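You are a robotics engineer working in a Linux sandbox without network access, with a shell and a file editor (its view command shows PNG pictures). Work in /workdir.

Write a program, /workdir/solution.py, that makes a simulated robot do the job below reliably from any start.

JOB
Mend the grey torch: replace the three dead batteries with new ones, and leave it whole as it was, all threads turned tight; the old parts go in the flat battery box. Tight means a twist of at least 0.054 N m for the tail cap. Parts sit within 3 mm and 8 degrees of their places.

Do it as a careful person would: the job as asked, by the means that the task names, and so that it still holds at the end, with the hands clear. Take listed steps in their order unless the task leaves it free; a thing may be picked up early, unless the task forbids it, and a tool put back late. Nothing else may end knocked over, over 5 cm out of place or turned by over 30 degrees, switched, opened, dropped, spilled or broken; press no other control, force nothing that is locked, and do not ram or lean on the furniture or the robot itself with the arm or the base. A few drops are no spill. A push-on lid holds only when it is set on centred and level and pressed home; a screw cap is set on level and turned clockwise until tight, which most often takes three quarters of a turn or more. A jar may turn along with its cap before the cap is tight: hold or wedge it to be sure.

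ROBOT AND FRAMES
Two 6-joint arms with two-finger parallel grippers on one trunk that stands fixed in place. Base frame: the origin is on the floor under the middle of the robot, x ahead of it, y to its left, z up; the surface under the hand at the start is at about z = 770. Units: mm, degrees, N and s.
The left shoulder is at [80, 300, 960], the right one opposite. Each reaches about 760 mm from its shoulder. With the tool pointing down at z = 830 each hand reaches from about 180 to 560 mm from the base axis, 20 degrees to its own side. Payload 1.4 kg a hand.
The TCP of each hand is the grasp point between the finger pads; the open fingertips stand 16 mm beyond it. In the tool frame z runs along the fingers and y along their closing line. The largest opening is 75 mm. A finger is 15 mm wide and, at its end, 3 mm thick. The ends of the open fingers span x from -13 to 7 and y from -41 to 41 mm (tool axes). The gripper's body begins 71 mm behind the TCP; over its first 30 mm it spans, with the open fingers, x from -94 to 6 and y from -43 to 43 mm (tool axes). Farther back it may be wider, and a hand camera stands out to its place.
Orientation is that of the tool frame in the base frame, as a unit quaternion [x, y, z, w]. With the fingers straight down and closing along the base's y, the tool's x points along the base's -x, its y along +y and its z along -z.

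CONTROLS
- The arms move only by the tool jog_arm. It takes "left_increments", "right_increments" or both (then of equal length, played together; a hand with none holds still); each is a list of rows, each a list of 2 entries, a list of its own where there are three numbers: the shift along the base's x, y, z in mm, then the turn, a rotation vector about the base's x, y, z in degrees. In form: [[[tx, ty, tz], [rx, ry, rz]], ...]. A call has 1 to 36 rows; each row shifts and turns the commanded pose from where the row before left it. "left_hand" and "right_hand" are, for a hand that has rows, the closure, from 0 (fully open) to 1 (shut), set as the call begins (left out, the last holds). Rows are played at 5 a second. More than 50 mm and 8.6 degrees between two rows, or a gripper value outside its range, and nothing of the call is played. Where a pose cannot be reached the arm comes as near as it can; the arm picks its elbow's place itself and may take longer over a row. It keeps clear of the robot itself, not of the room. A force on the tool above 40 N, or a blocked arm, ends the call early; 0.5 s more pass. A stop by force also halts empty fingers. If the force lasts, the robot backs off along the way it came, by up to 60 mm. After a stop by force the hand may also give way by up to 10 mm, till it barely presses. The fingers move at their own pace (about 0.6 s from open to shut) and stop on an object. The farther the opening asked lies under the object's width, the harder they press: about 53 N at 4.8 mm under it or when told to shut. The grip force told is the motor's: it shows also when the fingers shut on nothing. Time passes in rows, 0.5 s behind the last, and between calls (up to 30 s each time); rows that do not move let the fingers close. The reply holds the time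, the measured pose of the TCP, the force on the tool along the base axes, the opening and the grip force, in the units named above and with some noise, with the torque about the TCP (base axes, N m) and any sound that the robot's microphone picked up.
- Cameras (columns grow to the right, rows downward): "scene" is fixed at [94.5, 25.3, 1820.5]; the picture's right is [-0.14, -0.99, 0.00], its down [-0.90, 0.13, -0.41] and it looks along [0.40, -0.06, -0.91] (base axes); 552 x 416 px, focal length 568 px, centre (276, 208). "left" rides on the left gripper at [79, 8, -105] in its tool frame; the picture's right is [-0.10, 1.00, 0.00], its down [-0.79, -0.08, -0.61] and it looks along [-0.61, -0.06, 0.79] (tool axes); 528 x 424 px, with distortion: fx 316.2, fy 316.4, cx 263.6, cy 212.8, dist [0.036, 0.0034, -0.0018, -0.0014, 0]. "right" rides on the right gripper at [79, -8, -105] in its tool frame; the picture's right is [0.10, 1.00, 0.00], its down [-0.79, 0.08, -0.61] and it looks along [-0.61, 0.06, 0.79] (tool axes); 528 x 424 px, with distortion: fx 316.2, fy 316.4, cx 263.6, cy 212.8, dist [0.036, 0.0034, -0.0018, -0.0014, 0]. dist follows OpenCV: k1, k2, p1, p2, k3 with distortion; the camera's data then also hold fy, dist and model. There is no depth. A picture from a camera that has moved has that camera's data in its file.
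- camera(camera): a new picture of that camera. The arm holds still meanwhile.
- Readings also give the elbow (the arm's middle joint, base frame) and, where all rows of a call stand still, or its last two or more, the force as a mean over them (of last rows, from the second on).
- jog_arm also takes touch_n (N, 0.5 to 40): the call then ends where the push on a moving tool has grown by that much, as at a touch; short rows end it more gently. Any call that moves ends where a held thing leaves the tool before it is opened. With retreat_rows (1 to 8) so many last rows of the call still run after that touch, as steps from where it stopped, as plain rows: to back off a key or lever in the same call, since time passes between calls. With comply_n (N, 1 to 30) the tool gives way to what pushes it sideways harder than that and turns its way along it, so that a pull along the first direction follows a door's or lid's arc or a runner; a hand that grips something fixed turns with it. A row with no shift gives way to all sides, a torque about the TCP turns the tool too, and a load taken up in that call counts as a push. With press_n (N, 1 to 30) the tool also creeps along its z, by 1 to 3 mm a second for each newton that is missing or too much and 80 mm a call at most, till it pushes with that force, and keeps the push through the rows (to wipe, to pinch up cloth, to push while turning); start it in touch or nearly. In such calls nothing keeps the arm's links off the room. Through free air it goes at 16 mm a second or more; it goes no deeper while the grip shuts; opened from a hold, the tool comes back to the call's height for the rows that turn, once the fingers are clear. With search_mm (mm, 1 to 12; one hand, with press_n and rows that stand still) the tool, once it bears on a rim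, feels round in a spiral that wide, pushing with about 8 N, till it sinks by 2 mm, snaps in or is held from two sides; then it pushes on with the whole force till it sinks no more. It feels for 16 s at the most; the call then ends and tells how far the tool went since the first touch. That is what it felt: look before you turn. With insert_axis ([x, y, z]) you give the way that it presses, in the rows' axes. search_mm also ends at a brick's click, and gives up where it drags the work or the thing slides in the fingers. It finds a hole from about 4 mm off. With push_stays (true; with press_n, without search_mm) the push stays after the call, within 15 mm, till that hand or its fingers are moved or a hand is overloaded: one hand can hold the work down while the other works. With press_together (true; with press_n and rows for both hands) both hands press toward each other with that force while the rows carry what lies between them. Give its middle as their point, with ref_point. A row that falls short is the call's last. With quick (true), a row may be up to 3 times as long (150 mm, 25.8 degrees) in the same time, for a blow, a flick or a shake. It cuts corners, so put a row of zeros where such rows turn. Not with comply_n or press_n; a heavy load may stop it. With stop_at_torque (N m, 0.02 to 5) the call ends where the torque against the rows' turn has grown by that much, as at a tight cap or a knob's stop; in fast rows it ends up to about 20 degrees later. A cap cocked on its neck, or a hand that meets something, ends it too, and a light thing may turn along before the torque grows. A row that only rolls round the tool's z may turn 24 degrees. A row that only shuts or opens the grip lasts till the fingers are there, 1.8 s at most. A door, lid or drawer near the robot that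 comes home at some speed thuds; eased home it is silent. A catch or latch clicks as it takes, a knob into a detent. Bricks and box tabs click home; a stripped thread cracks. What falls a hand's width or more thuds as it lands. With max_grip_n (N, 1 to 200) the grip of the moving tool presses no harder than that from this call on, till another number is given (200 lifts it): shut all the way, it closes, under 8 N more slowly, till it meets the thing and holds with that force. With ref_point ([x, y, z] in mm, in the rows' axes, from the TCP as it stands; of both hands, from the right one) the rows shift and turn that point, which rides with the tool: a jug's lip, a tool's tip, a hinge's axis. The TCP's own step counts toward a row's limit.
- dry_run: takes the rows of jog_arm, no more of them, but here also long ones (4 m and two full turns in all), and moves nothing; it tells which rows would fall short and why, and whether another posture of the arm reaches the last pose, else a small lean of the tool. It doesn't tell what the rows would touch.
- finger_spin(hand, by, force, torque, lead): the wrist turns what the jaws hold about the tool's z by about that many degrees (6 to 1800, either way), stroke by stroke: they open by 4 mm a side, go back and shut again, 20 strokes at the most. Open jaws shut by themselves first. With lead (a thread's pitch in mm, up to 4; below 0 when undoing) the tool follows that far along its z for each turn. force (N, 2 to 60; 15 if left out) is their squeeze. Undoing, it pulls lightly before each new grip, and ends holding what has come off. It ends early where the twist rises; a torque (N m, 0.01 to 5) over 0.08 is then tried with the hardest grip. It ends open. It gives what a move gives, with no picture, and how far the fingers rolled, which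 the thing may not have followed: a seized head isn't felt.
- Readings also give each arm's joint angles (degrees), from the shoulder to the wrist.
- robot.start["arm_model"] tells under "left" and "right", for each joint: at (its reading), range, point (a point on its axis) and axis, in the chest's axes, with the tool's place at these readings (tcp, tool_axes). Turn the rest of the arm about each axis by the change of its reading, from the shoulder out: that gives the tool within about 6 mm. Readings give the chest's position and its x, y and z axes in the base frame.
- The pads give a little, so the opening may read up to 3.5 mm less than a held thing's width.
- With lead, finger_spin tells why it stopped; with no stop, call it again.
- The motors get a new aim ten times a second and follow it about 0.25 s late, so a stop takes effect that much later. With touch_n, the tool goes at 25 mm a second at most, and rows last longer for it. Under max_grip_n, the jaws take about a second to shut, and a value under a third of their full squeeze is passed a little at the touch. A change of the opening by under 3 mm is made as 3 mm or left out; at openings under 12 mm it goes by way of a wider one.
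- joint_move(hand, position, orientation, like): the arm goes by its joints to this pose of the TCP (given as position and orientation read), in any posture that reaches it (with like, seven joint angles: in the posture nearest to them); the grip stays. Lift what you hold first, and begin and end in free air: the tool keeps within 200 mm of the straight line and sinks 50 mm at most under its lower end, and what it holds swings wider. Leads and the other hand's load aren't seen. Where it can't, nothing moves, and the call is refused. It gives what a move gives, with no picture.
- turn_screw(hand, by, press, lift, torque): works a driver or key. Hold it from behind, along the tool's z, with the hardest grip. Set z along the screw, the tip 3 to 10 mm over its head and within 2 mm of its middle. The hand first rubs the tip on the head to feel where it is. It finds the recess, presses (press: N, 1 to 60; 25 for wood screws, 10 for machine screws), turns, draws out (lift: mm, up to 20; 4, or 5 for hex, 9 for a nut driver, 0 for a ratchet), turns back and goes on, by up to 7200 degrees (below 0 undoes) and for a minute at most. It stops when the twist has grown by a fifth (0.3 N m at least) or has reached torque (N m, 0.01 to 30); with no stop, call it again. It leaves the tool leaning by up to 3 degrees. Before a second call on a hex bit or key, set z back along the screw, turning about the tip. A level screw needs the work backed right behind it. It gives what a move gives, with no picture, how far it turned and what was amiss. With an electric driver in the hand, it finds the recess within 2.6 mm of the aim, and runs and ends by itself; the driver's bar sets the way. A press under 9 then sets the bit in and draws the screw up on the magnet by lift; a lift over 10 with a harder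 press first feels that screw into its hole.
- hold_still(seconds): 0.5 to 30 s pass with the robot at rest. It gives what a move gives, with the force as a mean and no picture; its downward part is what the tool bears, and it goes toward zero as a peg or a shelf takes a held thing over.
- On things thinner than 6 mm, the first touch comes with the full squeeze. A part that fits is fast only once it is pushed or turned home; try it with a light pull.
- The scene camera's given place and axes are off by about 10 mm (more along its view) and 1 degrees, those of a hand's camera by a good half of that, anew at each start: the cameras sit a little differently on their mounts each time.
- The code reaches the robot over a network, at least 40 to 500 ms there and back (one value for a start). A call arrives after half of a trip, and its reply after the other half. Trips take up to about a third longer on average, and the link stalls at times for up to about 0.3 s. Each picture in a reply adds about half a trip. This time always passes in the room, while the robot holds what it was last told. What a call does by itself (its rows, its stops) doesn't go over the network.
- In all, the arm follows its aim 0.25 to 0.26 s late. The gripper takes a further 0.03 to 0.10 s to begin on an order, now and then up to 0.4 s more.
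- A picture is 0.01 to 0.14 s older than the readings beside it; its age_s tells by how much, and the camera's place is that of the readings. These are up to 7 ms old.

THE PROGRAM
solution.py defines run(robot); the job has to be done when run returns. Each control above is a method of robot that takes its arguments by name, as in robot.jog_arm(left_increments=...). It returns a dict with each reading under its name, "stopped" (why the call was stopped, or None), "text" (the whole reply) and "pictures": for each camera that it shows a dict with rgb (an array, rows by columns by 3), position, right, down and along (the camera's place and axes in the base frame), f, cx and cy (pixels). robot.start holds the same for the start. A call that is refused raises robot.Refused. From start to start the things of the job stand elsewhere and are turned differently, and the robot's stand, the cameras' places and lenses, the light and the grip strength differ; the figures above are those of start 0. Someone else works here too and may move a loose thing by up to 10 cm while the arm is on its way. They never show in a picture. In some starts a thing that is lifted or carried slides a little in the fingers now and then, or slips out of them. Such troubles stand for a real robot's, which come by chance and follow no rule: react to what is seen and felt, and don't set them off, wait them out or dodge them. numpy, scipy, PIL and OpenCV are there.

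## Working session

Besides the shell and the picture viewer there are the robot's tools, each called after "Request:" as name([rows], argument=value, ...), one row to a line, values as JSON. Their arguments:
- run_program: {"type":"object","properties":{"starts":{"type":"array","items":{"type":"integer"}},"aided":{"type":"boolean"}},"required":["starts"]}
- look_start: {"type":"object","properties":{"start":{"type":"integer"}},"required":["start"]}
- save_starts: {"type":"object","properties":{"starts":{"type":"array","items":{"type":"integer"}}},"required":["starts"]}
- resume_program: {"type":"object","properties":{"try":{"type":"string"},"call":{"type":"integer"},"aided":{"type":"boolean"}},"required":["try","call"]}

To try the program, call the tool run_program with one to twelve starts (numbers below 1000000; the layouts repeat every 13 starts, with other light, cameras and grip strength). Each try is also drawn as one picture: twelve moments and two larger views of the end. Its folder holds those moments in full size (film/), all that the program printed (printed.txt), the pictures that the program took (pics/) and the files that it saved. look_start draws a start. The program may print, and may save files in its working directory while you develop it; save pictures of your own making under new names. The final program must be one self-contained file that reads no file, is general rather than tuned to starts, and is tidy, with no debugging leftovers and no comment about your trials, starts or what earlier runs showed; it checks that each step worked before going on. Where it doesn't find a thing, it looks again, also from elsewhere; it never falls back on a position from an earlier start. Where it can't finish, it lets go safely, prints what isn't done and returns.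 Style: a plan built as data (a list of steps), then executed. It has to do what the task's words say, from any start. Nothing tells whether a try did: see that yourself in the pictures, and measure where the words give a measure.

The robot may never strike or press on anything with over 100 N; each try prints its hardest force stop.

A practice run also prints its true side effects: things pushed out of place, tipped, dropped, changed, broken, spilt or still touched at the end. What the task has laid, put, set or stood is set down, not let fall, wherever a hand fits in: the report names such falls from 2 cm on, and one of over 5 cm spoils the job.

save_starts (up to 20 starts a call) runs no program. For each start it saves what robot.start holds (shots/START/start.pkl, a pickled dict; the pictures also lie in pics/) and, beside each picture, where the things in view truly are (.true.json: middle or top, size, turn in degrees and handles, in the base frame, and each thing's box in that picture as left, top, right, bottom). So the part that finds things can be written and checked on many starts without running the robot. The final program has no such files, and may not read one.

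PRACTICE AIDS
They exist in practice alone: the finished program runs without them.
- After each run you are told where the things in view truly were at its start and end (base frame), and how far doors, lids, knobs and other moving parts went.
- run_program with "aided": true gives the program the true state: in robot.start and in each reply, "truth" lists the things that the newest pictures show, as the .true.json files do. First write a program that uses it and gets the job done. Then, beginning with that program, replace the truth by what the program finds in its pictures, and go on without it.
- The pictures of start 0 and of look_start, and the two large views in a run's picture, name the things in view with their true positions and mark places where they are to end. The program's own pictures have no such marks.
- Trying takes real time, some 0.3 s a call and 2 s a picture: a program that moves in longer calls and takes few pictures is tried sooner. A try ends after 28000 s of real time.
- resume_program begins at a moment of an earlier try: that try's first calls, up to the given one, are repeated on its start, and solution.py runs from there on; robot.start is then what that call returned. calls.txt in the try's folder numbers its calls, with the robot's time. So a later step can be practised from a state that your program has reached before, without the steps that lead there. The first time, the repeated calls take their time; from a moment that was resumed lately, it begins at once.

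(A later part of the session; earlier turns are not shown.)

```bash
cd /workdir && cat src/70_job.py
```

```text
# ---------------------------------------------------------------- the steps of the job

STROKE = 160                               # degrees by which one grip turns the cap
ON_CAP = back(BY_CAP.grip(0), MOUTH)       # the torch's pose in the hand that turns its cap
WORK_SIDE = heading(0, 22)                 # where the slot in work faces, in the right tool
TIGHT = 0.14                               # N m of twist, well over the 0.054 that are asked
TIPPING = -44                              # degrees by which the torch is tilted to empty it
# By how much the carrier stands out of the torch when it can be gripped, and when it is clear.
HALF_OUT, CLEAR = 31, 58
# How a part is fitted by feel: one edge dips in first and finds the wall, and then the part is
# set straight under a light push. Each stage gives the push toward the wall and inward, how far
# behind the leading edge it bears, the slide and the tilt.
ENTERING = [(0, 4, 8, 0, 18), (3, 5, 8, 2, 18), (5, 5, 8, 2, 18), (4, 7, 8, 0, 13),
            (4, 7, 8, 0, 8), (3, 7, 12, 0, 4), (3, 7, 12, 0, 0), (0, 7, 12, 0, -3)]
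CAPPING = [(0, 5, 0, 0, 16), (0, 11, 0, 0, 16), (3, 5, 0, 2, 16), (5, 5, 0, 2, 16),
           (6, 5, 0, 2, 16), (3, 6, 0, 0, 10), (3, 6, 0, 0, 5), (2, 6, 0, 0, 0), (0, 6, 0, 0, 0)]
SEATING = [(0, 4, 0, 0, 20), (3, 5, 0, 2, 20), (5, 5, 0, 2, 20), (7, 5, 0, 2, 20),
           (4, 7, 0, 0, 13), (3, 8, 5, 0, 7), (1, 13, 18, 0, 4), (0, 17, 20, 0, 2)]
# Where the dead cells go in the box, clear of the heap in its middle: x, y and bearing.
BERTHS = [(-30, -6, -73), (17.5, 23.5, -3), (32.5, -6, -85)]


def standing_out(torch, distance):
    """The pose of a carrier that stands out of the torch's mouth."""
    return back(torch, CARRIER_END - MOUTH - distance)


def dipped(site, place, dip):
    """A pose near a site, with its x axis tilted inward."""
    return site @ pose(place, turn(dip * EY))


def off_slot(carrier, tool):
    """A cost for coming at the carrier other than straight at a slot."""
    return (wrap(azimuth(-(inv(carrier) @ tool)[:, :3, 2]), 120) / 10) ** 2


class Job(Body):
    """The right hand holds the work, and the left one works on it."""

    def __init__(self, robot):
        super().__init__(robot)
        left, right = self.arms
        self.torch = Thing("torch", TORCH_SHAPE, olive, right, BY_BARREL)
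        self.cap = Thing("tail cap", CAP_SHAPE, olive, left, BY_CAP)
        self.paints = ["red"] * 3              # of the cells in the carrier's slots
        self.carrier = Thing("carrier", carrier_shape(self.paints), bright_red, left, BY_WAIST)
        self.dead = [Thing("dead cell", DEAD_SHAPE, bright_red, right, grasp)
                     for grasp in (BY_NEAR_END, BY_NEAR_END, BY_FAR_END)]
        self.fresh = [Thing("new cell", RACKED_SHAPE, white, left, BY_MIDDLE) for _ in SLOTS]
        self.seats = [twirl(slot) @ pose(SEAT * EX) for slot in SLOTS]
        self.left_off = None                   # the slot last filled, and the left hand's pose then
        self.torch_place = None                # where it stood,
        self.torch_grip = BY_TAIL.grip(0.5)    # and how it was lifted

    def take_stock(self):
        self.map_room()
        views = self.scan(self.right, [420, -60]) + self.scan(self.left, [380, 220])
        self.spot_cells(views[3:])
        if not self.spot(self.torch, views):
            self.find(self.torch)
        self.things, self.torch_place = [self.torch, *self.fresh], self.torch.at

    def spot_cells(self, views):
        """Note which holes of the stand hold the new cells that have not been taken yet."""
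        if not self.room.find_stand(views):
            raise Trouble("the stand with the new cells is not in sight")
        fits = [fit_shape(FILLED_HOLE, pose(hole), [3, 3, 1.5, 0, 0, 0], views)
                for hole in carry(self.room.stand, grid([-45, 0, 45], [-18, 18], [6]))]
        print("  cells", [(w[:3, 3].round(), round(float(s), 2)) for w, s in fits])  #D
        racked = [cell for cell in self.fresh if cell.shape is RACKED_SHAPE]
        fits = sorted(fits, key=lambda fit: -fit[1])[:len(racked)]
        places = sorted((where for where, strength in fits if strength > FOUND), key=lambda a: a[1, 3])
        for cell in racked[::-1]:
            if places:
                cell.place = places.pop()
            elif cell.holder is None and cell.grasp is not None:
                cell.shape = FRESH_SHAPE
            else:
                raise Trouble("a new cell is not in the stand")

    def find(self, thing):
        if thing.shape is RACKED_SHAPE:
            self.spot_cells(self.scan(self.left, self.room.stand[:3, 3]))
        if thing.shape is not RACKED_SHAPE:
            super().find(thing)

    def take_torch(self):
        torch = self.torch
        if torch.holder is None and torch.at[2, 2] > 0.7:
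            self.pick(self.left, torch, BY_TAIL)
            self.torch_place, self.torch_grip = torch.place, torch.grip
        self.hold(self.right, torch, BY_BARREL)

    def present_tail(self):
        """Hold the torch so that the left hand can turn about its axis. Returns that hand's
        pose as a function of its turn."""
        turns = grid([0, -0.5, -0.25, 0.25, 0.5]) * STROKE
        swivel, _ = self.meet(self.torch, lambda where, swivel, _: aim(where, ON_CAP, swivel + turns),
                              "turn the cap", slope=(30, 70))
        return lambda turned=0: aim(self.torch.at, ON_CAP, swivel + turned)

    def strokes(self, way):
        """Take grip after grip on the cap, and yield the path of a stroke for each.
        way is 1 to undo it and -1 to do it up."""
        self.take_torch()
        left, hand_pose = self.left, self.present_tail()
        turns = way * np.linspace(-STROKE / 2, STROKE / 2, 25)
        left.jaws(BY_CAP.opening)
        self.close_in(left, self.torch, lambda: hand_pose(turns[0]), 0.8, (55, 20))
        for _ in range(14):
            self.grip(left, self.cap, BY_CAP)
            yield left.solve(hand_pose(turns[1:]))
            left.jaws(BY_CAP.opening)
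            left.follow(left.solve(hand_pose(turns[-2::-1])), 2)
            self.measure(self.torch, left.look())
            left.settle(hand_pose(turns[0]), 1)
        raise Trouble("the tail cap turns without end")

    def comes_free(self, forces):
        """Pull the left hand straight back from the work, harder and harder, till it gives."""
        def distance():
            return carry(inv(left.at), work.at[:3, 3])[2]

        left, work, commands = self.left, self.right.load, [arm.command for arm in self.arms]
        before = distance()
        for force in forces:
            self.press(-force * left.at[:3, 2], carry(left.at, TIP * EZ))
            print("  pull", TAP.n, force, round(distance() - before, 1), left.width)  #D
            if distance() - before > 7 + force / 2:
                self.relax()
                left.back_off(25)
                return True
        left.play(commands[:1], 2, commands[1:])
        return False

    def unscrew_cap(self):
        left = self.left
        for path in self.strokes(1):
            left.follow(path, 2)
            if self.comes_free((5, 9)):
                break
        self.torch.shape, self.torch.spills = BODY_SHAPE, True
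        self.cap.place = left.at @ BY_CAP.grip(0)
        self.cap.pass_to(left)
        self.things.append(self.cap)
        left.back_off(30)

    def park_cap(self):
        self.put_down(self.left, lambda where: -where[:, 1, 3] / 200)

    def take_out_carrier(self):
        """Let the carrier slide half out, against the left hand's shut fingers, and take it."""
        def waist(where, swivel, out):
            return aim(standing_out(where, out), BY_WAIST.grip(0), swivel)

        left, torch, carrier = self.left, self.torch, self.carrier
        self.put_down(left)
        self.hold(self.right, torch, BY_BARREL)
        swivel, _ = self.meet(
            torch, lambda where, swivel, _: [waist(where, swivel, out) for out in (CLEAR, HALF_OUT)],
            "take out the carrier", slope=(3, 6), tilts=(0, TIPPING))
        left.jaws(BY_WAIST.opening)
        self.close_in(left, torch, lambda: waist(torch.at, swivel, CLEAR), 1)
        left.jaws(6)
        self.tilt_together(torch.at, TIPPING)
        left.jaws(BY_WAIST.opening)
        self.measure(torch, left.look())
        left.go(waist(torch.at, swivel, HALF_OUT), 1, pace=6)
        left.look()  #D
        self.grip(left, carrier, BY_WAIST)
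        carrier.place = left.at @ BY_WAIST.grip(0)
        carrier.pass_to(left)
        self.things.append(carrier)
        left.go(waist(torch.at, swivel, CLEAR + 15), pace=4)
        torch.spills = False
        self.check_grip(left)

    # -- the cells

    def present_slot(self, paint):
        """Hold the carrier by its ends, with a slot that has such a cell to the work side."""
        def askew(grip):
            return np.array([angle((grip @ self.seats[slot])[..., :3, 0], WORK_SIDE)
                             for slot in slots])

        def cost(where, tool):
            return (askew(inv(tool) @ where).min(0) / 15) ** 2

        slots = [slot for slot, each in enumerate(self.paints) if each == paint]
        for _ in range(4):
            if self.carrier.holder is None:
                self.hold(self.left, self.carrier, BY_WAIST)
            self.hold(self.right, self.carrier, BY_ENDS, cost)
            self.check_grip(self.right)
            print("  askew", askew(self.carrier.grip))  #D
            if askew(self.carrier.grip).min() < (21 if paint else 30):
                return slots[askew(self.carrier.grip).argmin()]
            self.hold(self.left, self.carrier, FOR_TURNING, off_slot)
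        raise Trouble("the carrier does not turn the right way")

    def note_slot(self, slot, paint):
        self.paints[slot] = paint
        self.carrier.shape = carrier_shape(self.paints)

    def slot_down(self, slot):
        """A cost for holding the carrier so that a loose cell would roll out of a slot."""
        def cost(where, _):
            up, aside, _ = (where @ self.seats[slot])[:, 2, :3].T
            return 10 * np.maximum(0.2 + 0.55 * np.abs(aside) - up, 0)

        return cost

    def push(self, force):
        """Press the left fingertips straight ahead, against the work."""
        self.press(force * self.left.at[:3, 2], carry(self.left.at, TIP * EZ))

    def pull_cell(self, cell):
        def poses(where, _, share):
            return [where @ seat @ inv(facing(FROM_SLOT.grip(share)))]

        left, carrier, slot = self.left, self.carrier, self.present_slot("red")
        seat = self.seats[slot]
        choice = self.meet(carrier, poses, "pull a cell", self.slot_down(slot))
        left.jaws(FROM_SLOT.opening + 12)
        view = self.close_in(left, carrier, lambda: back(poses(carrier.at, *choice)[0], 9), 1, (45, 0))
        if plus_end(carrier.at @ seat, view) < 0:
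            self.seats[slot] = seat @ END_OVER_END
        left.jaws(FROM_SLOT.opening)
        left.go(poses(carrier.at, *choice)[0], 1, pace=3)
        self.right.look()  #D
        self.push(4)
        self.grip(left, cell, FROM_SLOT)
        self.right.look()  #D
        grip = inv(left.at) @ carrier.at @ self.seats[slot]
        if not self.comes_free((7, 10, 13, 16, 20, 25)):
            raise Trouble("a dead cell sticks in the carrier")
        cell.place = left.at @ grip
        cell.pass_to(left)
        self.note_slot(slot, None)
        self.things.append(cell)
        self.check_grip(left)

    def fetch_cell(self, cell):
        if cell.shape is RACKED_SHAPE:
            self.pick(self.left, cell, BY_TOP)
            cell.shape = FRESH_SHAPE
        self.put_down(self.left)

    def lean_along(self, path, force, point):
        """Move the left hand while a point in its frame keeps pushing on the work."""
        left = self.left
        left.play([command + left.strain(q, force, carry(left.forward(q), point))
                   for command, q in zip(left.leading(path), path)], 2)

    def feel_in(self, site, edge, stages):
        """Work an edge of the left hand's load, a pose in its tool, into a site, a pose on the
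        right hand's load. Their z axes point outward, and their x axes to the wall.
        It ends early where nothing holds against the push."""
        left, work, place = self.left, self.right.load, self.place_in(site, edge)
        for aside, inward, behind, slide, dip in stages:
            force, point = (work.at @ site)[:3, :3] @ [aside, 0, -inward], carry(edge, -behind * EX)
            self.press(force, carry(left.at, point), 2)
            last, place = place, self.place_in(site, edge)
            if norm(place - last) > 14 or norm(place) > 26:
                print("  ran", TAP.n, aside, inward, place.round(1))  #D
                return self.relax()
            goal = dipped(work.at @ site, place + slide * EX, dip) @ inv(edge)
            self.lean_along(left.line([goal], 1.5), force, point)
            print("  feel", TAP.n, aside, inward, gap(inv(work.at @ site) @ left.at @ edge, np.eye(4)).round(1), norm(left.force).round(), norm(self.right.force).round())  #D
            if inward != 5 or aside == 7: self.right.look()  #D

    def place_in(self, site, edge):
        return (inv(self.right.load.at @ site) @ self.left.at @ edge)[:3, 3]

    def withdraw(self, site, edge):
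        """Take the left hand's load straight out of a site."""
        self.relax()
        outward = (self.right.load.at @ site)[:3, 2]
        self.left.go(moved(self.left.at, (20 - self.place_in(site, edge)[2]) * outward), pace=5)

    def stands_proud(self, slot):
        """By how much each end of a new cell stands out of its seat; infinite if it is not seen."""
        view = self.right.look()
        self.measure(self.carrier, view)
        seat = self.carrier.at @ self.seats[slot]
        view.hands, view.loads = [], [(carrier_shape([None] * 3), self.carrier.at)]
        where, _ = fit_shape(FRESH_SHAPE, seat @ pose([1, 0, SPRUNG]), [3, 0.5, 1.5, 0.5, 6, 0],
                             [view], seat)
        print("  proud", TAP.n, carry(inv(seat) @ where, [-20 * EZ, 20 * EZ]).ravel().round(1), round(_, 2), [t["now"] for t in TAP.things if "contact spring" in t["name"]])  #D
        side = azimuth(carry(inv(where), view.camera[:3, 3])) * 0.7
        if plus_end(where, view, side) < 0.08:
            return np.full(2, np.inf)
        return carry(inv(seat) @ where, [-20 * EZ, 20 * EZ])[:, 0]

    def seat_cell(self, cell):
        """Dip a cell's plus end into the slot, slide it up to the contact, and press the other
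        end down the spring. The fingers let go only when the spring holds it."""
        def poses(where, *_):
            return [dipped(where @ site, place, dip) @ inv(facing(cell.grip) @ PLUS_FACE)
                    for place, dip in (([-5, 0, 15], 20), ([-5, 0, 3], 20), ([0, 0, 0], 0))]

        left, carrier, slot = self.left, self.carrier, self.present_slot(None)
        site = back(self.seats[slot], -SPRUNG) @ PLUS_FACE
        self.hold(left, cell, BY_MIDDLE)
        self.check_grip(left)
        self.meet(carrier, poses, "put in a cell", self.slot_down(slot))
        self.close_in(left, carrier, lambda: poses(carrier.at)[0], 2, (35, 0))
        if plus_end(cell.at, self.measure_both(PLUS_FACE[:3, 3], site[:3, 3])) < -0.2:
            cell.grip = cell.sighted = cell.grip @ END_OVER_END
            self.put_down(left)
            raise Trouble("a new cell lay the other way round")
        for tool, within in zip(poses(carrier.at), (1.2, 0.8)):
            left.go(tool, within, pace=3)
        self.right.look(), left.look()  #D
        edge = facing(cell.grip) @ PLUS_FACE
        self.feel_in(site, edge, SEATING)
        self.relax()
        if self.stands_proud(slot).max() > 5:
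            self.withdraw(site, edge)
            if self.place_in(site, edge)[2] < 13:
                self.comes_free((7, 12, 17))
            raise Trouble("a new cell does not go into its slot")
        cell.pass_to(None)
        self.things.remove(cell)
        self.note_slot(slot, "white")
        self.left_off = slot, inv(self.right.at) @ left.at
        left.jaws(FROM_SLOT.opening)
        left.back_off(14)

    def put_in_cell(self, cell):
        """Seat a new cell, and press it home with the shut fingers where they let go of it."""
        if cell in self.things:
            self.seat_cell(cell)
        left, (slot, tool), along = self.left, self.left_off, 0
        left.jaws(4)
        for force in 17, 20, 24:
            goal = moved(self.right.at @ tool, along * (self.carrier.at @ self.seats[slot])[:3, 2])
            left.go(back(goal, 12), 0.8, pace=4)
            left.look()  #D
            for share in 0.2, 0.5, 1:
                if carry(inv(self.right.at @ tool), left.at[:3, 3])[2] < 6:
                    self.push(share * force)
                    print("  push", TAP.n, share * force, carry(inv(self.right.at @ tool), left.at[:3, 3]).round(1))  #D
            self.right.look()  #D
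            self.relax()
            left.back_off(16)
            minus, plus = self.stands_proud(slot)
            if max(minus, plus) < 1.5:
                return
            along = 14 if plus > minus else -5
        if np.isfinite(plus):
            raise Trouble("a new cell stands out of its slot")
        self.note_slot(slot, None)
        self.things.append(cell)
        raise Lost(cell)

    # -- putting the torch together

    def insert_carrier(self):
        """Work the carrier's front end into the torch, and let it slide down from there."""
        def edge():
            return facing(carrier.grip) @ twirl(180) @ pose([12, 0, -CARRIER_END])

        def mouth(where, swivel):
            return aim(back(where, -MOUTH), carrier.grip, swivel) @ facing(carrier.grip) @ twirl(180)

        def poses(where, swivel, _=None):
            return [dipped(mouth(where, swivel), place, dip) @ inv(edge()) for place, dip in
                    (([8, 0, 12], 18), ([8, 0, 4], 18), ([8, 0, -2], 18), ([12, 0, -25], 0))]

        left, torch, carrier = self.left, self.torch, self.carrier
        self.hold(left, carrier, BY_WAIST, off_slot)
        self.check_grip(left)
        self.hold(self.right, torch, BY_BARREL)
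        swivel, _ = self.meet(torch, poses, "put in the carrier", slope=(35, 60))
        self.close_in(left, torch, lambda: poses(torch.at, swivel)[0], 2, (40, 0))
        self.measure_both(-CARRIER_END * EZ, MOUTH * EZ)
        for tool, within in zip(poses(torch.at, swivel)[1:], (0.8, None)):
            left.go(tool, within, pace=3)
        site = inv(torch.at) @ mouth(torch.at, swivel)
        for stages in ENTERING, ENTERING[2:]:
            self.feel_in(site, edge(), stages)
            self.relax()
            place = self.place_in(site, edge())
            print("  sunk", TAP.n, place.round(1)), self.right.look(), TAP.rel("battery carrier")  #D
            astray = norm(place[:2] - [12, 0]) > 10
            if astray or place[2] < -14:
                break
        if astray or place[2] > -14:
            self.withdraw(site, edge())
            raise Trouble("the carrier does not go into the torch")
        carrier.pass_to(None)
        self.things.remove(carrier)
        torch.spills = True
        left.jaws(BY_WAIST.opening)
        left.back_off(45)
        self.right.look(), left.look(), TAP.rel("battery carrier")  #D


    def start_thread(self):
        """Dip the cap's lip into the mouth, slide it up to the wall, level the cap and turn it,
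        all under a push against the carrier's spring."""
        def tool(height):
            return dipped(mouth(), [9, 0, height], 16) @ inv(lip)

        def mouth():
            return frame(carry(torch.at, MOUTH * EZ), torch.at[:3, 2], hand_pose(STROKE / 2)[:3, 0])

        left, torch, cap = self.left, self.torch, self.cap
        self.hold(self.right, torch, BY_BARREL)
        self.hold(left, cap, BY_CAP)
        hand_pose = self.present_tail()
        self.check_grip(left)
        lip = frame(cap.grip[:3, 3], cap.grip[:3, 2], EX) @ pose(SPIGOT)
        self.close_in(left, torch, lambda: tool(10), 2, (30, 0))
        self.measure_both(SPIGOT * EZ, MOUTH * EZ)
        left.go(tool(5), 1, pace=3)
        left.go(tool(0), pace=3)
        self.feel_in(inv(torch.at) @ mouth(), lip, CAPPING)
        self.right.look(), TAP.rel("tail cap")  #D
        for _ in range(4):
            turns = twirl(np.linspace(0, -STROKE / 4, 8)[1:])
            self.lean_along(left.solve(left.at @ cap.grip @ turns @ inv(cap.grip)),
                            -6 * torch.at[:3, 2], cap.grip[:3, 3])
        self.right.look(), TAP.rel("tail cap")  #D
        if self.comes_free((0, 5, 9)):
            raise Trouble("the thread of the tail cap does not catch")
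        cap.pass_to(None)
        self.things.remove(cap)
        torch.shape, torch.spills = TORCH_SHAPE, False
        self.let_go(left)

    def turn_tight(self):
        """Do the cap up till both wrists feel its twist rise. Returns how far it has turned."""
        left, right, twists = self.left, self.right, []
        for path in self.strokes(-1):
            for part in np.split(path, 8):
                left.follow(part, 2)
                twists.append((right.moment - left.moment) @ left.at[:3, 2] / 2)
                if twists[-1] > min(np.median(twists), 0.15) + TIGHT:
                    print("  twists", np.array(twists))  #D
                    self.let_go(left)
                    return len(twists) * STROKE / 8

    def screw_cap(self):
        just_set_on = self.cap in self.things
        if just_set_on:
            self.start_thread()
        if self.turn_tight() < STROKE and just_set_on:
            self.unscrew_cap()
            raise Trouble("the tail cap sat askew")

    def take_tail(self):
        """Have the left hand hold the torch in the way in which it lifted it."""
        def as_before(where, tool):
            return angle((inv(tool) @ where)[:, :3, 2], self.torch_grip[:3, 2]) / 4

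        self.torch.taker, self.torch.usual = self.left, BY_TAIL
        self.hold(self.left, self.torch, BY_TAIL, as_before)
        self.check_grip(self.left)

    def stand_torch(self):
        self.take_tail()
        self.put_down(self.left, lambda where: norm(where[:, :2, 3] - self.torch_place[:2, 3]) / 3)

    # -- clearing away

    def find_box(self):
        places = [] if self.room.box is None else [self.room.box[:2, 3]]
        for place in places + [(520, -150), (540, -330)]:
            if self.room.find_box(self.scan(self.right, place)):
                return
        raise Trouble("the flat battery box is not in sight")

    def box_cell(self, cell, berth):
        """Lay a dead cell in the box, as low down as the fingers fit in."""
        def lying(height, dip):
            return placed(*berth[:2], height, berth[2], dip)

        def tool(height, dip, swivel):
            grip = cell.grip if cell.grip[0, 2] > 0 else cell.grip @ END_OVER_END
            return self.room.box @ aim(lying(height, dip), grip, swivel)

        def lay_out(height, dip, swivel):
            goal = tool(height, dip, swivel)
            q = right.inverse(goal)
            balls = place_balls(inv(self.room.box) @ goal, finger_balls(10))
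            to_heap, to_walls = room_in_box(balls)
            drop = height - HEAP[0][2, 3]
            return ((np.maximum(9 - to_heap, 0) / 4) ** 2 + (np.maximum(2 - to_walls, 0) / 1.5) ** 2
                    + (drop / 12) ** 2 + shortfall(drop - 0.37 * np.abs(dip), 1, 2)
                    + shortfall(right.margin(q), 3, 14)), [{right: raised(goal, 50)}]

        right = self.right
        self.hold(right, cell, cell.usual)
        self.check_grip(right)
        choice = self.choose([(-32, 0), (-35, 35), (-50, 50)], lay_out, None, None,
                             "reach into the box")
        self.make_way(self.left, raised(tool(*choice), 50))
        self.travel(right, raised(tool(*choice), 50))
        for rise in 20 - choice[0], 12:
            view = right.look()
            self.measure(cell, view, needed=False)
            where, strength = fit_shape(BOX_SHAPE, self.room.box, [4, 4, 1, 0.3, 0.3, 2], [view])
            print("  box", TAP.n, gap(where, self.room.box).round(1), strength)  #D
            if strength < FOUND:
                self.find_box()
                raise Trouble("the flat battery box was not where it should be")
            self.room.box = where
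            right.settle(raised(tool(*choice), (right.at - tool(*choice))[2, 3]), rise / 10)
            right.go(raised(tool(*choice), rise), 1.5, pace=4)
        right.go(tool(*choice), 2, pace=3)
        right.look()  #D
        cell.pass_to(None)
        self.things.remove(cell)
        right.jaws(12.7)
        right.go(raised(right.at, 55), pace=5)
        right.look(), TAP.tr("dead battery", "flat battery box")  #D

    def clear_hands(self):
        for arm in self.arms:
            self.put_down(arm)
            self.travel(arm, arm.forward(HOME))
            arm.jaws(75)
```

```bash
cd /workdir && cat src/64_handling.py src/80_plan.py
```

```text
    # -- finding things

    def look_at(self, arm, target, way, distance):
        """A picture of a place, taken as nearly along a given way as may be."""
        def eye(across, along, roll, far):
            gaze = np.stack([across, along, -np.ones_like(roll)], -1)
            return back(frame(target, gaze, heading(roll)), far) @ inv(GAZE)

        def lay_out(*values):
            tool = eye(*values)
            height = carry(tool, TIP * EZ)[:, 2] - self.room.top
            return (angle((tool @ GAZE)[:, :3, 2], way) / 8 + np.abs(values[3] - distance) / 50
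                    + shortfall(height, distance - 170, distance - 165)), [{arm: tool}]

        goal = eye(*self.choose([(-1, 1.5), (-1.2, 1.2), (-150, 150), (distance, distance + 90)],
                                lay_out, None, None, "look"))
        self.make_way(arm.other, goal, back(goal, -80))
        self.travel(arm, goal)
        return arm.look()

    def scan(self, arm, target, distance=310):
        """Pictures of a part of the table from three sides."""
        if arm.load is None and arm.width < 70:
            arm.jaws(75)
        target = np.r_[target[:2], self.room.top]
        outward = azimuth(target - arm.pivots[0])
        return [self.look_at(arm, target, heading(outward + side, -68), distance)
                for side in (-85, 0, 85)]

    def fit_resting(self, thing, guess, views, spread=4.0):
        upright = abs(guess[2, 2]) > 0.7
        about = frame(guess[:3, 3], EZ, guess[:3, 0 if upright else 2])
        turns = [0.3, 0.3, 0] if upright else [0, 1, spread]
        return fit_shape(thing.shape, guess, [spread, spread, 1.5] + turns, views, about)

    def spot(self, thing, views):
        """Search pictures for a resting thing, and note its place if it is there."""
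        allowed = (MAP[..., 0] > self.room.edge) & self.room.before_card(MAP)
        for each in self.things:
            if each is not thing and each.holder is None:
                allowed &= norm((MAP - each.at[:3, 3])[..., :2]) > 9
        shape, top, guesses = thing.shape, self.room.top, []
        length = shape.high - shape.low
        if shape in (TORCH_SHAPE, CAP_SHAPE):
            guesses = [(back(where, shape.high), match) for where, match
                       in sightings(views, power_symbol, (9, 9), top + length, allowed, 3)]
        for where, match in sightings(views, thing.likeness, (length, 2 * shape.radius),
                                      top + shape.radius, allowed, 2):
            guesses += [(back(frame(where[:3, 3], way * where[:3, 0], EZ),
                              (shape.low + shape.high) / 2), match) for way in (1, -1)]
        fits = [self.fit_resting(thing, guess, views) for guess, match in guesses if match > 0.2]
        print("  spot", thing.name, [round(float(m), 2) for _, m in guesses], [(w[:3, 3].round(), round(float(s), 2)) for w, s in fits])  #D
        axis = EZ if thing.at is None else thing.at[:3, 2]
        where, strength = max(fits, key=lambda fit: fit[1] + 0.1 * fit[0][:3, 2] @ axis,
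                              default=(None, 0))
        if strength > FOUND:
            thing.seen_at(where)
        return strength > FOUND

    def find(self, thing):
        """Look for a resting thing where it was last, and then all over the table."""
        places = [] if thing.at is None else [thing.at[:2, 3]]
        for place in places + [(380, 200), (400, 20), (400, -160), (400, 370)]:
            arm = max(self.arms, key=lambda arm: arm.sign * place[1] + 200 * (arm.load is None))
            if self.spot(thing, self.scan(arm, place)):
                thing.doubt = 360
                return
        raise Lost(thing)

    def fit_held(self, thing, guess, views):
        """One picture tells the distance poorly, so the likeliest place on the ray is taken."""
        lengthwise, tool = np.abs(thing.grip[:3, 2]), thing.holder.at
        own = views[0].side == thing.holder.side
        shifts = np.hypot([2, 1, 1.5] if own else 2.5, 3.5 * lengthwise * (1 - EY))
        turns = [1, 3, 1] * (1 - lengthwise)
        where, strength = fit_shape(thing.shape, guess, np.r_[shifts, turns], views, back(tool, -8))
        ray = unit(where[:3, 3] - views[0].camera[:3, 3])
        way, miss = np.array([ray, (where - guess)[:3, 3]]) @ tool[:3, :3] / shifts
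        return moved(where, -ray * (way @ miss) / (way @ way)), strength

    def measure(self, thing, view, needed=True):
        """Correct a thing's pose from a picture in which it should be about where expected."""
        if thing.holder is None:
            fit, guess, least = self.fit_resting, thing.at, FOUND * 0.8
        else:
            fit, guess, least = self.fit_held, thing.holder.at @ thing.squared(), FOUND / 2
        turned, doubt, shift = 0, 0, np.zeros(3)
        if thing.shape.fins:
            turned, doubt, shift = fit_turn(thing.shape, guess, np.hypot(thing.doubt, 5), view)
        where, strength = fit(thing, moved(guess, shift) @ twirl(turned), [view])
        print("  measure", TAP.n, view.side[0], thing.name, gap(where, thing.at).round(1), round(float(strength), 2), *([f"turn {turned:.0f}+-{doubt:.0f} err", TAP.phase(where)] if doubt else []))  #D
        if strength > least:
            thing.seen_at(where)
            thing.doubt = doubt
            if thing.holder is not None:
                own = thing.holder.side == view.side
                thing.grip = thing.sighted if own else thing.grip @ twirl(turned)
        elif needed:
            raise Lost(thing)
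        return strength > least

    def measure_both(self, *points):
        """Find how a point of the left hand's load stands to one of the right hand's load.
        Each camera counts for little along its own line of sight. Returns the last picture."""
        def places():
            return np.array([carry(arm.load.at, point) for arm, point in zip(self.arms, points)])

        spans, weights = [np.subtract(*places())], [np.eye(3) / 4 ** 2]
        for view in self.left.look(), self.right.look():
            if all([self.measure(arm.load, view, needed=False) for arm in self.arms]):
                rays = unit(places() - view.camera[:3, 3])
                spans.append(np.subtract(*places()))
                weights.append(inv(0.6 ** 2 * np.eye(3) + 3 ** 2 * rays.T @ rays))
        span = inv(sum(weights)) @ sum(map(np.dot, weights, spans))
        work = self.right.load
        print("  both", *[(s @ work.at[:3, :3]).round(1) for s in spans + [span]])  #D
        work.seen_at(moved(work.at, np.subtract(*places()) - span))
        return view

    # -- taking and leaving things

    def close_in(self, arm, thing, goal, within, distances=(55, 30, 0)):
        """Bring the open fingers around a thing by sight; goal() is the pose for that.
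        Returns the last picture."""
        self.travel(arm, back(goal(), distances[0]))
        self.measure(thing, arm.look())
        for here, there in zip(distances, distances[1:]):
            arm.settle(back(goal(), here), 6 if there else 4)
            arm.go(back(goal(), there), 3, pace=10)
            view = arm.look()
            self.measure(thing, view)
        arm.settle(goal(), within)
        return view

    def grip(self, arm, thing, grasp):
        if abs(arm.jaws(0, grasp.force) - grasp.width) > 3:
            print("  grip", arm.width)  #D
            arm.jaws(grasp.opening)
            arm.back_off(40)
            raise Trouble(f"the {arm.side} hand got no proper hold of the {thing.name}")
        print("  grip", TAP.n, thing.name, arm.width)  #D
        thing.grasp = grasp

    def tips_above_table(self, tool, width):
        tips = grid([-6, 5], [-width / 2 - 3, width / 2 + 3], [TIP])
        return shortfall(carry(tool, tips)[..., 2].min(-1) - self.room.top, 0, 2)

    def pick(self, arm, thing, grasp, cost=no_cost):
        """Lift a resting thing. cost(where, tool) tells which grips are to be preferred."""
        def lay_out(swivel, share):
            tool = aim(thing.at, grasp.grip(share), swivel)
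            return (cost(thing.at, tool) + angle((tool + tool @ GAZE)[:, :3, 2], -EZ) / 40
                    + self.tips_above_table(tool, grasp.opening),
                    [{arm: each} for each in (tool, back(tool, 55), raised(tool, 40))])

        swivel, share = self.choose([(-180, 180), (0, 1)], lay_out, grasp.opening, [thing],
                                    f"pick up the {thing.name}")

        def goal():
            return aim(thing.at, grasp.grip(share), swivel)

        self.make_way(arm.other, goal(), back(goal(), 70))
        arm.jaws(grasp.opening)
        self.close_in(arm, thing, goal, grasp.within)
        self.grip(arm, thing, grasp)
        thing.pass_to(arm)
        arm.go(raised(arm.at, 40), pace=6)

    def put_down(self, arm, cost=no_cost):
        """Set an arm's load, if any, on bare table. cost(where) tells which spots are best."""
        def lay_out(x, y, rise, bearing, swivel, share):
            where = placed(x, y, height, bearing, 90 * upright)
            tool = aim(raised(where, np.maximum(rise, 0)), thing.grip, swivel)
            later = aim(where, thing.usual.grip(share), swivel * upright)
            return (cost(where) + self.crowding(thing, where) + 5 * np.abs(tool[:, 2, 1])
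                    + self.tips_above_table(raised(tool, 2), arm.width + 12) + np.maximum(rise, 0),
                    [{arm: each} for each in (tool, back(tool, 55), raised(tool, 40))]
                    + [{thing.taker: later}, {thing.taker: back(later, 55)}])

        thing = arm.load
        if thing is None:
            return
        upright = thing.usual in UPRIGHT and bool(thing.grip[2, 2] < -0.3)
        height = self.room.top + (-thing.shape.low if upright else thing.shape.radius)
        x, y, rise, bearing, swivel, _ = self.choose(
            [(self.room.edge, 520), (-220, 420), (-20, 10), (-180, 180),
             (-180, 180) if upright else (-12, 12), (0, 1)],
            lay_out, thing.usual.opening, [thing], f"set down the {thing.name}")
        where = placed(x, y, height + max(rise, 0), bearing, 90 * upright)
        self.set_down(arm, aim(where, thing.grip, swivel))

    def crowding(self, thing, where):
        """A cost for leaving a thing near others, or where it may roll off the table."""
        balls = place_balls(where, thing.shape.balls)
        gaps = [(self.room.leeway(balls[..., :3]) - balls[..., 3]).min(-1)]
        gaps += [ball_gap(balls, place_balls(each.at, each.shape.balls)) - 8
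                 for each in self.things if each is not thing and each.holder is None]
        brink = np.maximum(self.room.edge + 110 - where[:, 0, 3], 0) / 60
        return shortfall(np.min(gaps, 0), 8, 40) + brink + np.abs(where[:, 1, 2])

    def set_down(self, arm, goal):
        """Lower the load to the tool pose goal. The fingers first fence it in till it is still."""
        thing = arm.load
        self.make_way(arm.other, goal, back(goal, 70))
        self.travel(arm, raised(goal, 35))
        where = goal @ thing.grip
        self.check_grip(arm)
        goal = where @ inv(thing.grip)
        arm.go(raised(goal, 5), 1.5, pace=8)
        arm.settle(raised(goal, 0.5), 0.8, tries=5)
        thing.pass_to(None)
        width = arm.width
        arm.jaws(width + 5)
        arm.play([], 6)
        arm.jaws(min(width + 16, 75))
        arm.back_off(50)
        self.measure(thing, arm.look())

    def check_grip(self, arm):
        """Look how the load lies in the fingers."""
        self.measure(arm.load, arm.look(), needed=False)

    def meet(self, thing, poses, what, cost=no_cost, slope=(-70, 70), tilts=(0,)):
        """Take a held thing to where the other hand can work on it, also after some tilts.

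        poses(where, swivel, share) lists the poses that this hand has to take if the thing is
        at where. swivel and share are free to choose; the best ones are returned."""
        def holding(x, y, z, bearing, elevation, swivel, tilt=0):
            return aim(placed(x, y, z, bearing, elevation + tilt), thing.grip, swivel)

        def lay_out(*values):
            tools = [holding(*values[:6], tilt) for tilt in tilts]
            moments = [{arm: tool, arm.other: other} for tool in tools
                       for other in poses(tool @ thing.grip, *values[6:])]
            (tool, other), where = moments[0].values(), tools[0] @ thing.grip
            moments += [{arm: each[arm], arm.other: back(each[arm.other], 55)}
                        for each in (moments[0], moments[len(moments) // len(tilts) - 1])]
            backhanded = 6 * np.maximum(arm.other.sign * other[:, 1, 2], 0)
            return (self.room.peril(where[:, :3, 3]) + backhanded + cost(where, other),
                    moments + [{arm: back(tool, 45)}])

        arm = thing.holder
        values = self.choose(
            [(max(self.room.edge, 220), 440), (-120, 140), (850, 1000), (-180, 180), slope,
             (-100, 100), (-180, 180), (0, 1)], lay_out, 45, [each.load for each in self.arms], what)
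        tool = holding(*values[:6])
        self.make_way(arm.other, tool)
        self.travel(arm, tool)
        arm.settle(tool, 2)
        self.check_grip(arm)
        return values[6:]

    def hand_over(self, thing, grasp, cost=no_cost):
        def poses(where, swivel, share):
            return [aim(where, grasp.grip(share), swivel)]

        def cramped(where, tool):
            room = finger_gap((tool, grasp.width, grasp.opening),
                              (where @ inv(thing.grip), giver.width, giver.width + 20))
            return cost(where, tool) + np.maximum(3 - room, 0) ** 2 / 2

        giver, taker = thing.holder, thing.holder.other
        choice = self.meet(thing, poses, f"hand over the {thing.name}", cramped)
        taker.jaws(grasp.opening)
        self.close_in(taker, thing, lambda: poses(thing.at, *choice)[0], grasp.within)
        self.grip(taker, thing, grasp)
        thing.pass_to(taker)
        self.let_go(giver)

    def let_go(self, arm):
        """Leave a thing to the other hand."""
        self.relax()
        arm.jaws(min(arm.width + 20, 75))
        arm.back_off(45)

    def bring_near(self, thing, arm):
        """Lift a thing in whatever way it allows, and set it down where it is easy to take."""
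        def cost(where, tool):
            return 6 * (inv(tool) @ where)[:, 2, 2] * (usual in UPRIGHT)

        shape, usual = thing.shape, thing.usual
        anyhow = Grasp((shape.low + shape.high) / 2, TIP - shape.radius / 2, [(-180, 180)],
                       usual.opening, usual.width, usual.force)
        for helper in arm, arm.other:
            self.put_down(helper)
            with suppress(OutOfReach):
                self.pick(helper, thing, anyhow, cost)
                return self.put_down(helper)

    def hold(self, arm, thing, grasp, cost=no_cost):
        """See to it that an arm has a thing in a certain grasp."""
        if arm.load is thing and thing.grasp is grasp:
            return
        self.put_down(arm)
        if thing.holder is not None:
            return self.hand_over(thing, grasp, cost)
        try:
            self.pick(arm, thing, grasp, cost)
        except OutOfReach:
            self.bring_near(thing, arm)
            raise

    def recover(self, trouble):
        """Part the hands, and look for what has slipped from them or is not where it was."""
        if self.room is None:
            return
        if isinstance(trouble, Lost) and trouble.thing.holder is None:
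            self.missing.add(trouble.thing)
        self.left.held_width = self.right.held_width = 0
        self.relax()
        for arm in self.arms:
            if arm.load is not None and arm.width < 4:
                self.missing.add(arm.load)
                arm.load.pass_to(None)
        for arm in sorted(self.arms, key=lambda arm: arm.load is not None):
            if arm.load is None:
                arm.jaws(min(arm.width + 6, 75))
            if self.clearance({arm: arm.true_q[None], arm.other: arm.other.true_q}) < 12:
                if arm.load is not None and arm.other.load is None:
                    arm.go(raised(arm.at, 40), pace=8)
                else:
                    arm.back_off(45)
        for arm in self.arms:
            if arm.load is not None and arm.width < arm.load.grasp.width - 5:
                self.put_down(arm)
            arm.held_width = arm.width
        for thing in list(self.missing):
            self.find(thing)
            self.missing.remove(thing)



# ---------------------------------------------------------------- the plan

def make_plan(job):
    """The steps: what each is called, what it does and, for those that must not be done
    twice, how to tell that it is done although it ended in trouble."""
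    def loose(thing, wanted=True):
        return lambda: (thing in job.things) == wanted

    plan = [("calibrate the arms", job.calibrate, None),
            ("find the torch and the new cells", job.take_stock, None),
            ("take the torch", job.take_torch, None),
            ("unscrew the tail cap", job.unscrew_cap, loose(job.cap)),
            ("set the tail cap aside", job.park_cap, None),
            ("take out the carrier", job.take_out_carrier, loose(job.carrier))]
    for number, (dead, fresh) in enumerate(zip(job.dead, job.fresh), 1):
        plan += [(f"pull out dead cell {number}", partial(job.pull_cell, dead), loose(dead)),
                 (f"lay dead cell {number} aside", partial(job.put_down, job.left), None),
                 (f"fetch new cell {number}", partial(job.fetch_cell, fresh), None),
                 (f"put in new cell {number}", partial(job.put_in_cell, fresh), None)]
    plan += [("put the carrier back", job.insert_carrier, loose(job.carrier, False)),
             ("screw the tail cap tight", job.screw_cap, None),
             ("free the right hand", job.take_tail, None),
             ("find the flat battery box", job.find_box, None)]
    for number, (dead, berth) in enumerate(zip(job.dead, BERTHS), 1):
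        plan += [(f"box dead cell {number}", partial(job.box_cell, dead, berth), loose(dead, False))]
    return plan + [("stand the torch up in its place", job.stand_torch, None),
                   ("take the hands clear", job.clear_hands, None)]


def carry_out(job, name, action, is_done):
    """Try a step again and again, and sort things out in between. Tells whether it worked."""
    trouble = None
    for _ in range(6):
        try:
            if trouble is not None:
                job.recover(trouble)
            if is_done is None or not is_done():
                action()
            mark(name)  #D
            return True
        except Trouble as error:
            trouble = error
            print(f"{name}: {trouble}")
            print("  TROUBLE", TAP.n, [f.name for f in traceback.extract_tb(error.__traceback__)])  #D
    return False


def run(robot):
    job = Job(robot)
    plan = make_plan(job)
    while plan and carry_out(job, *plan[0]):
        plan.pop(0)
    if plan:
        job.missing.clear()
        carry_out(job, "let go", job.clear_hands, None)
        print("Not done:", "; ".join(name for name, _, _ in plan))
    else:
        print("The torch is mended, and its dead cells are in the flat battery box.")
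```

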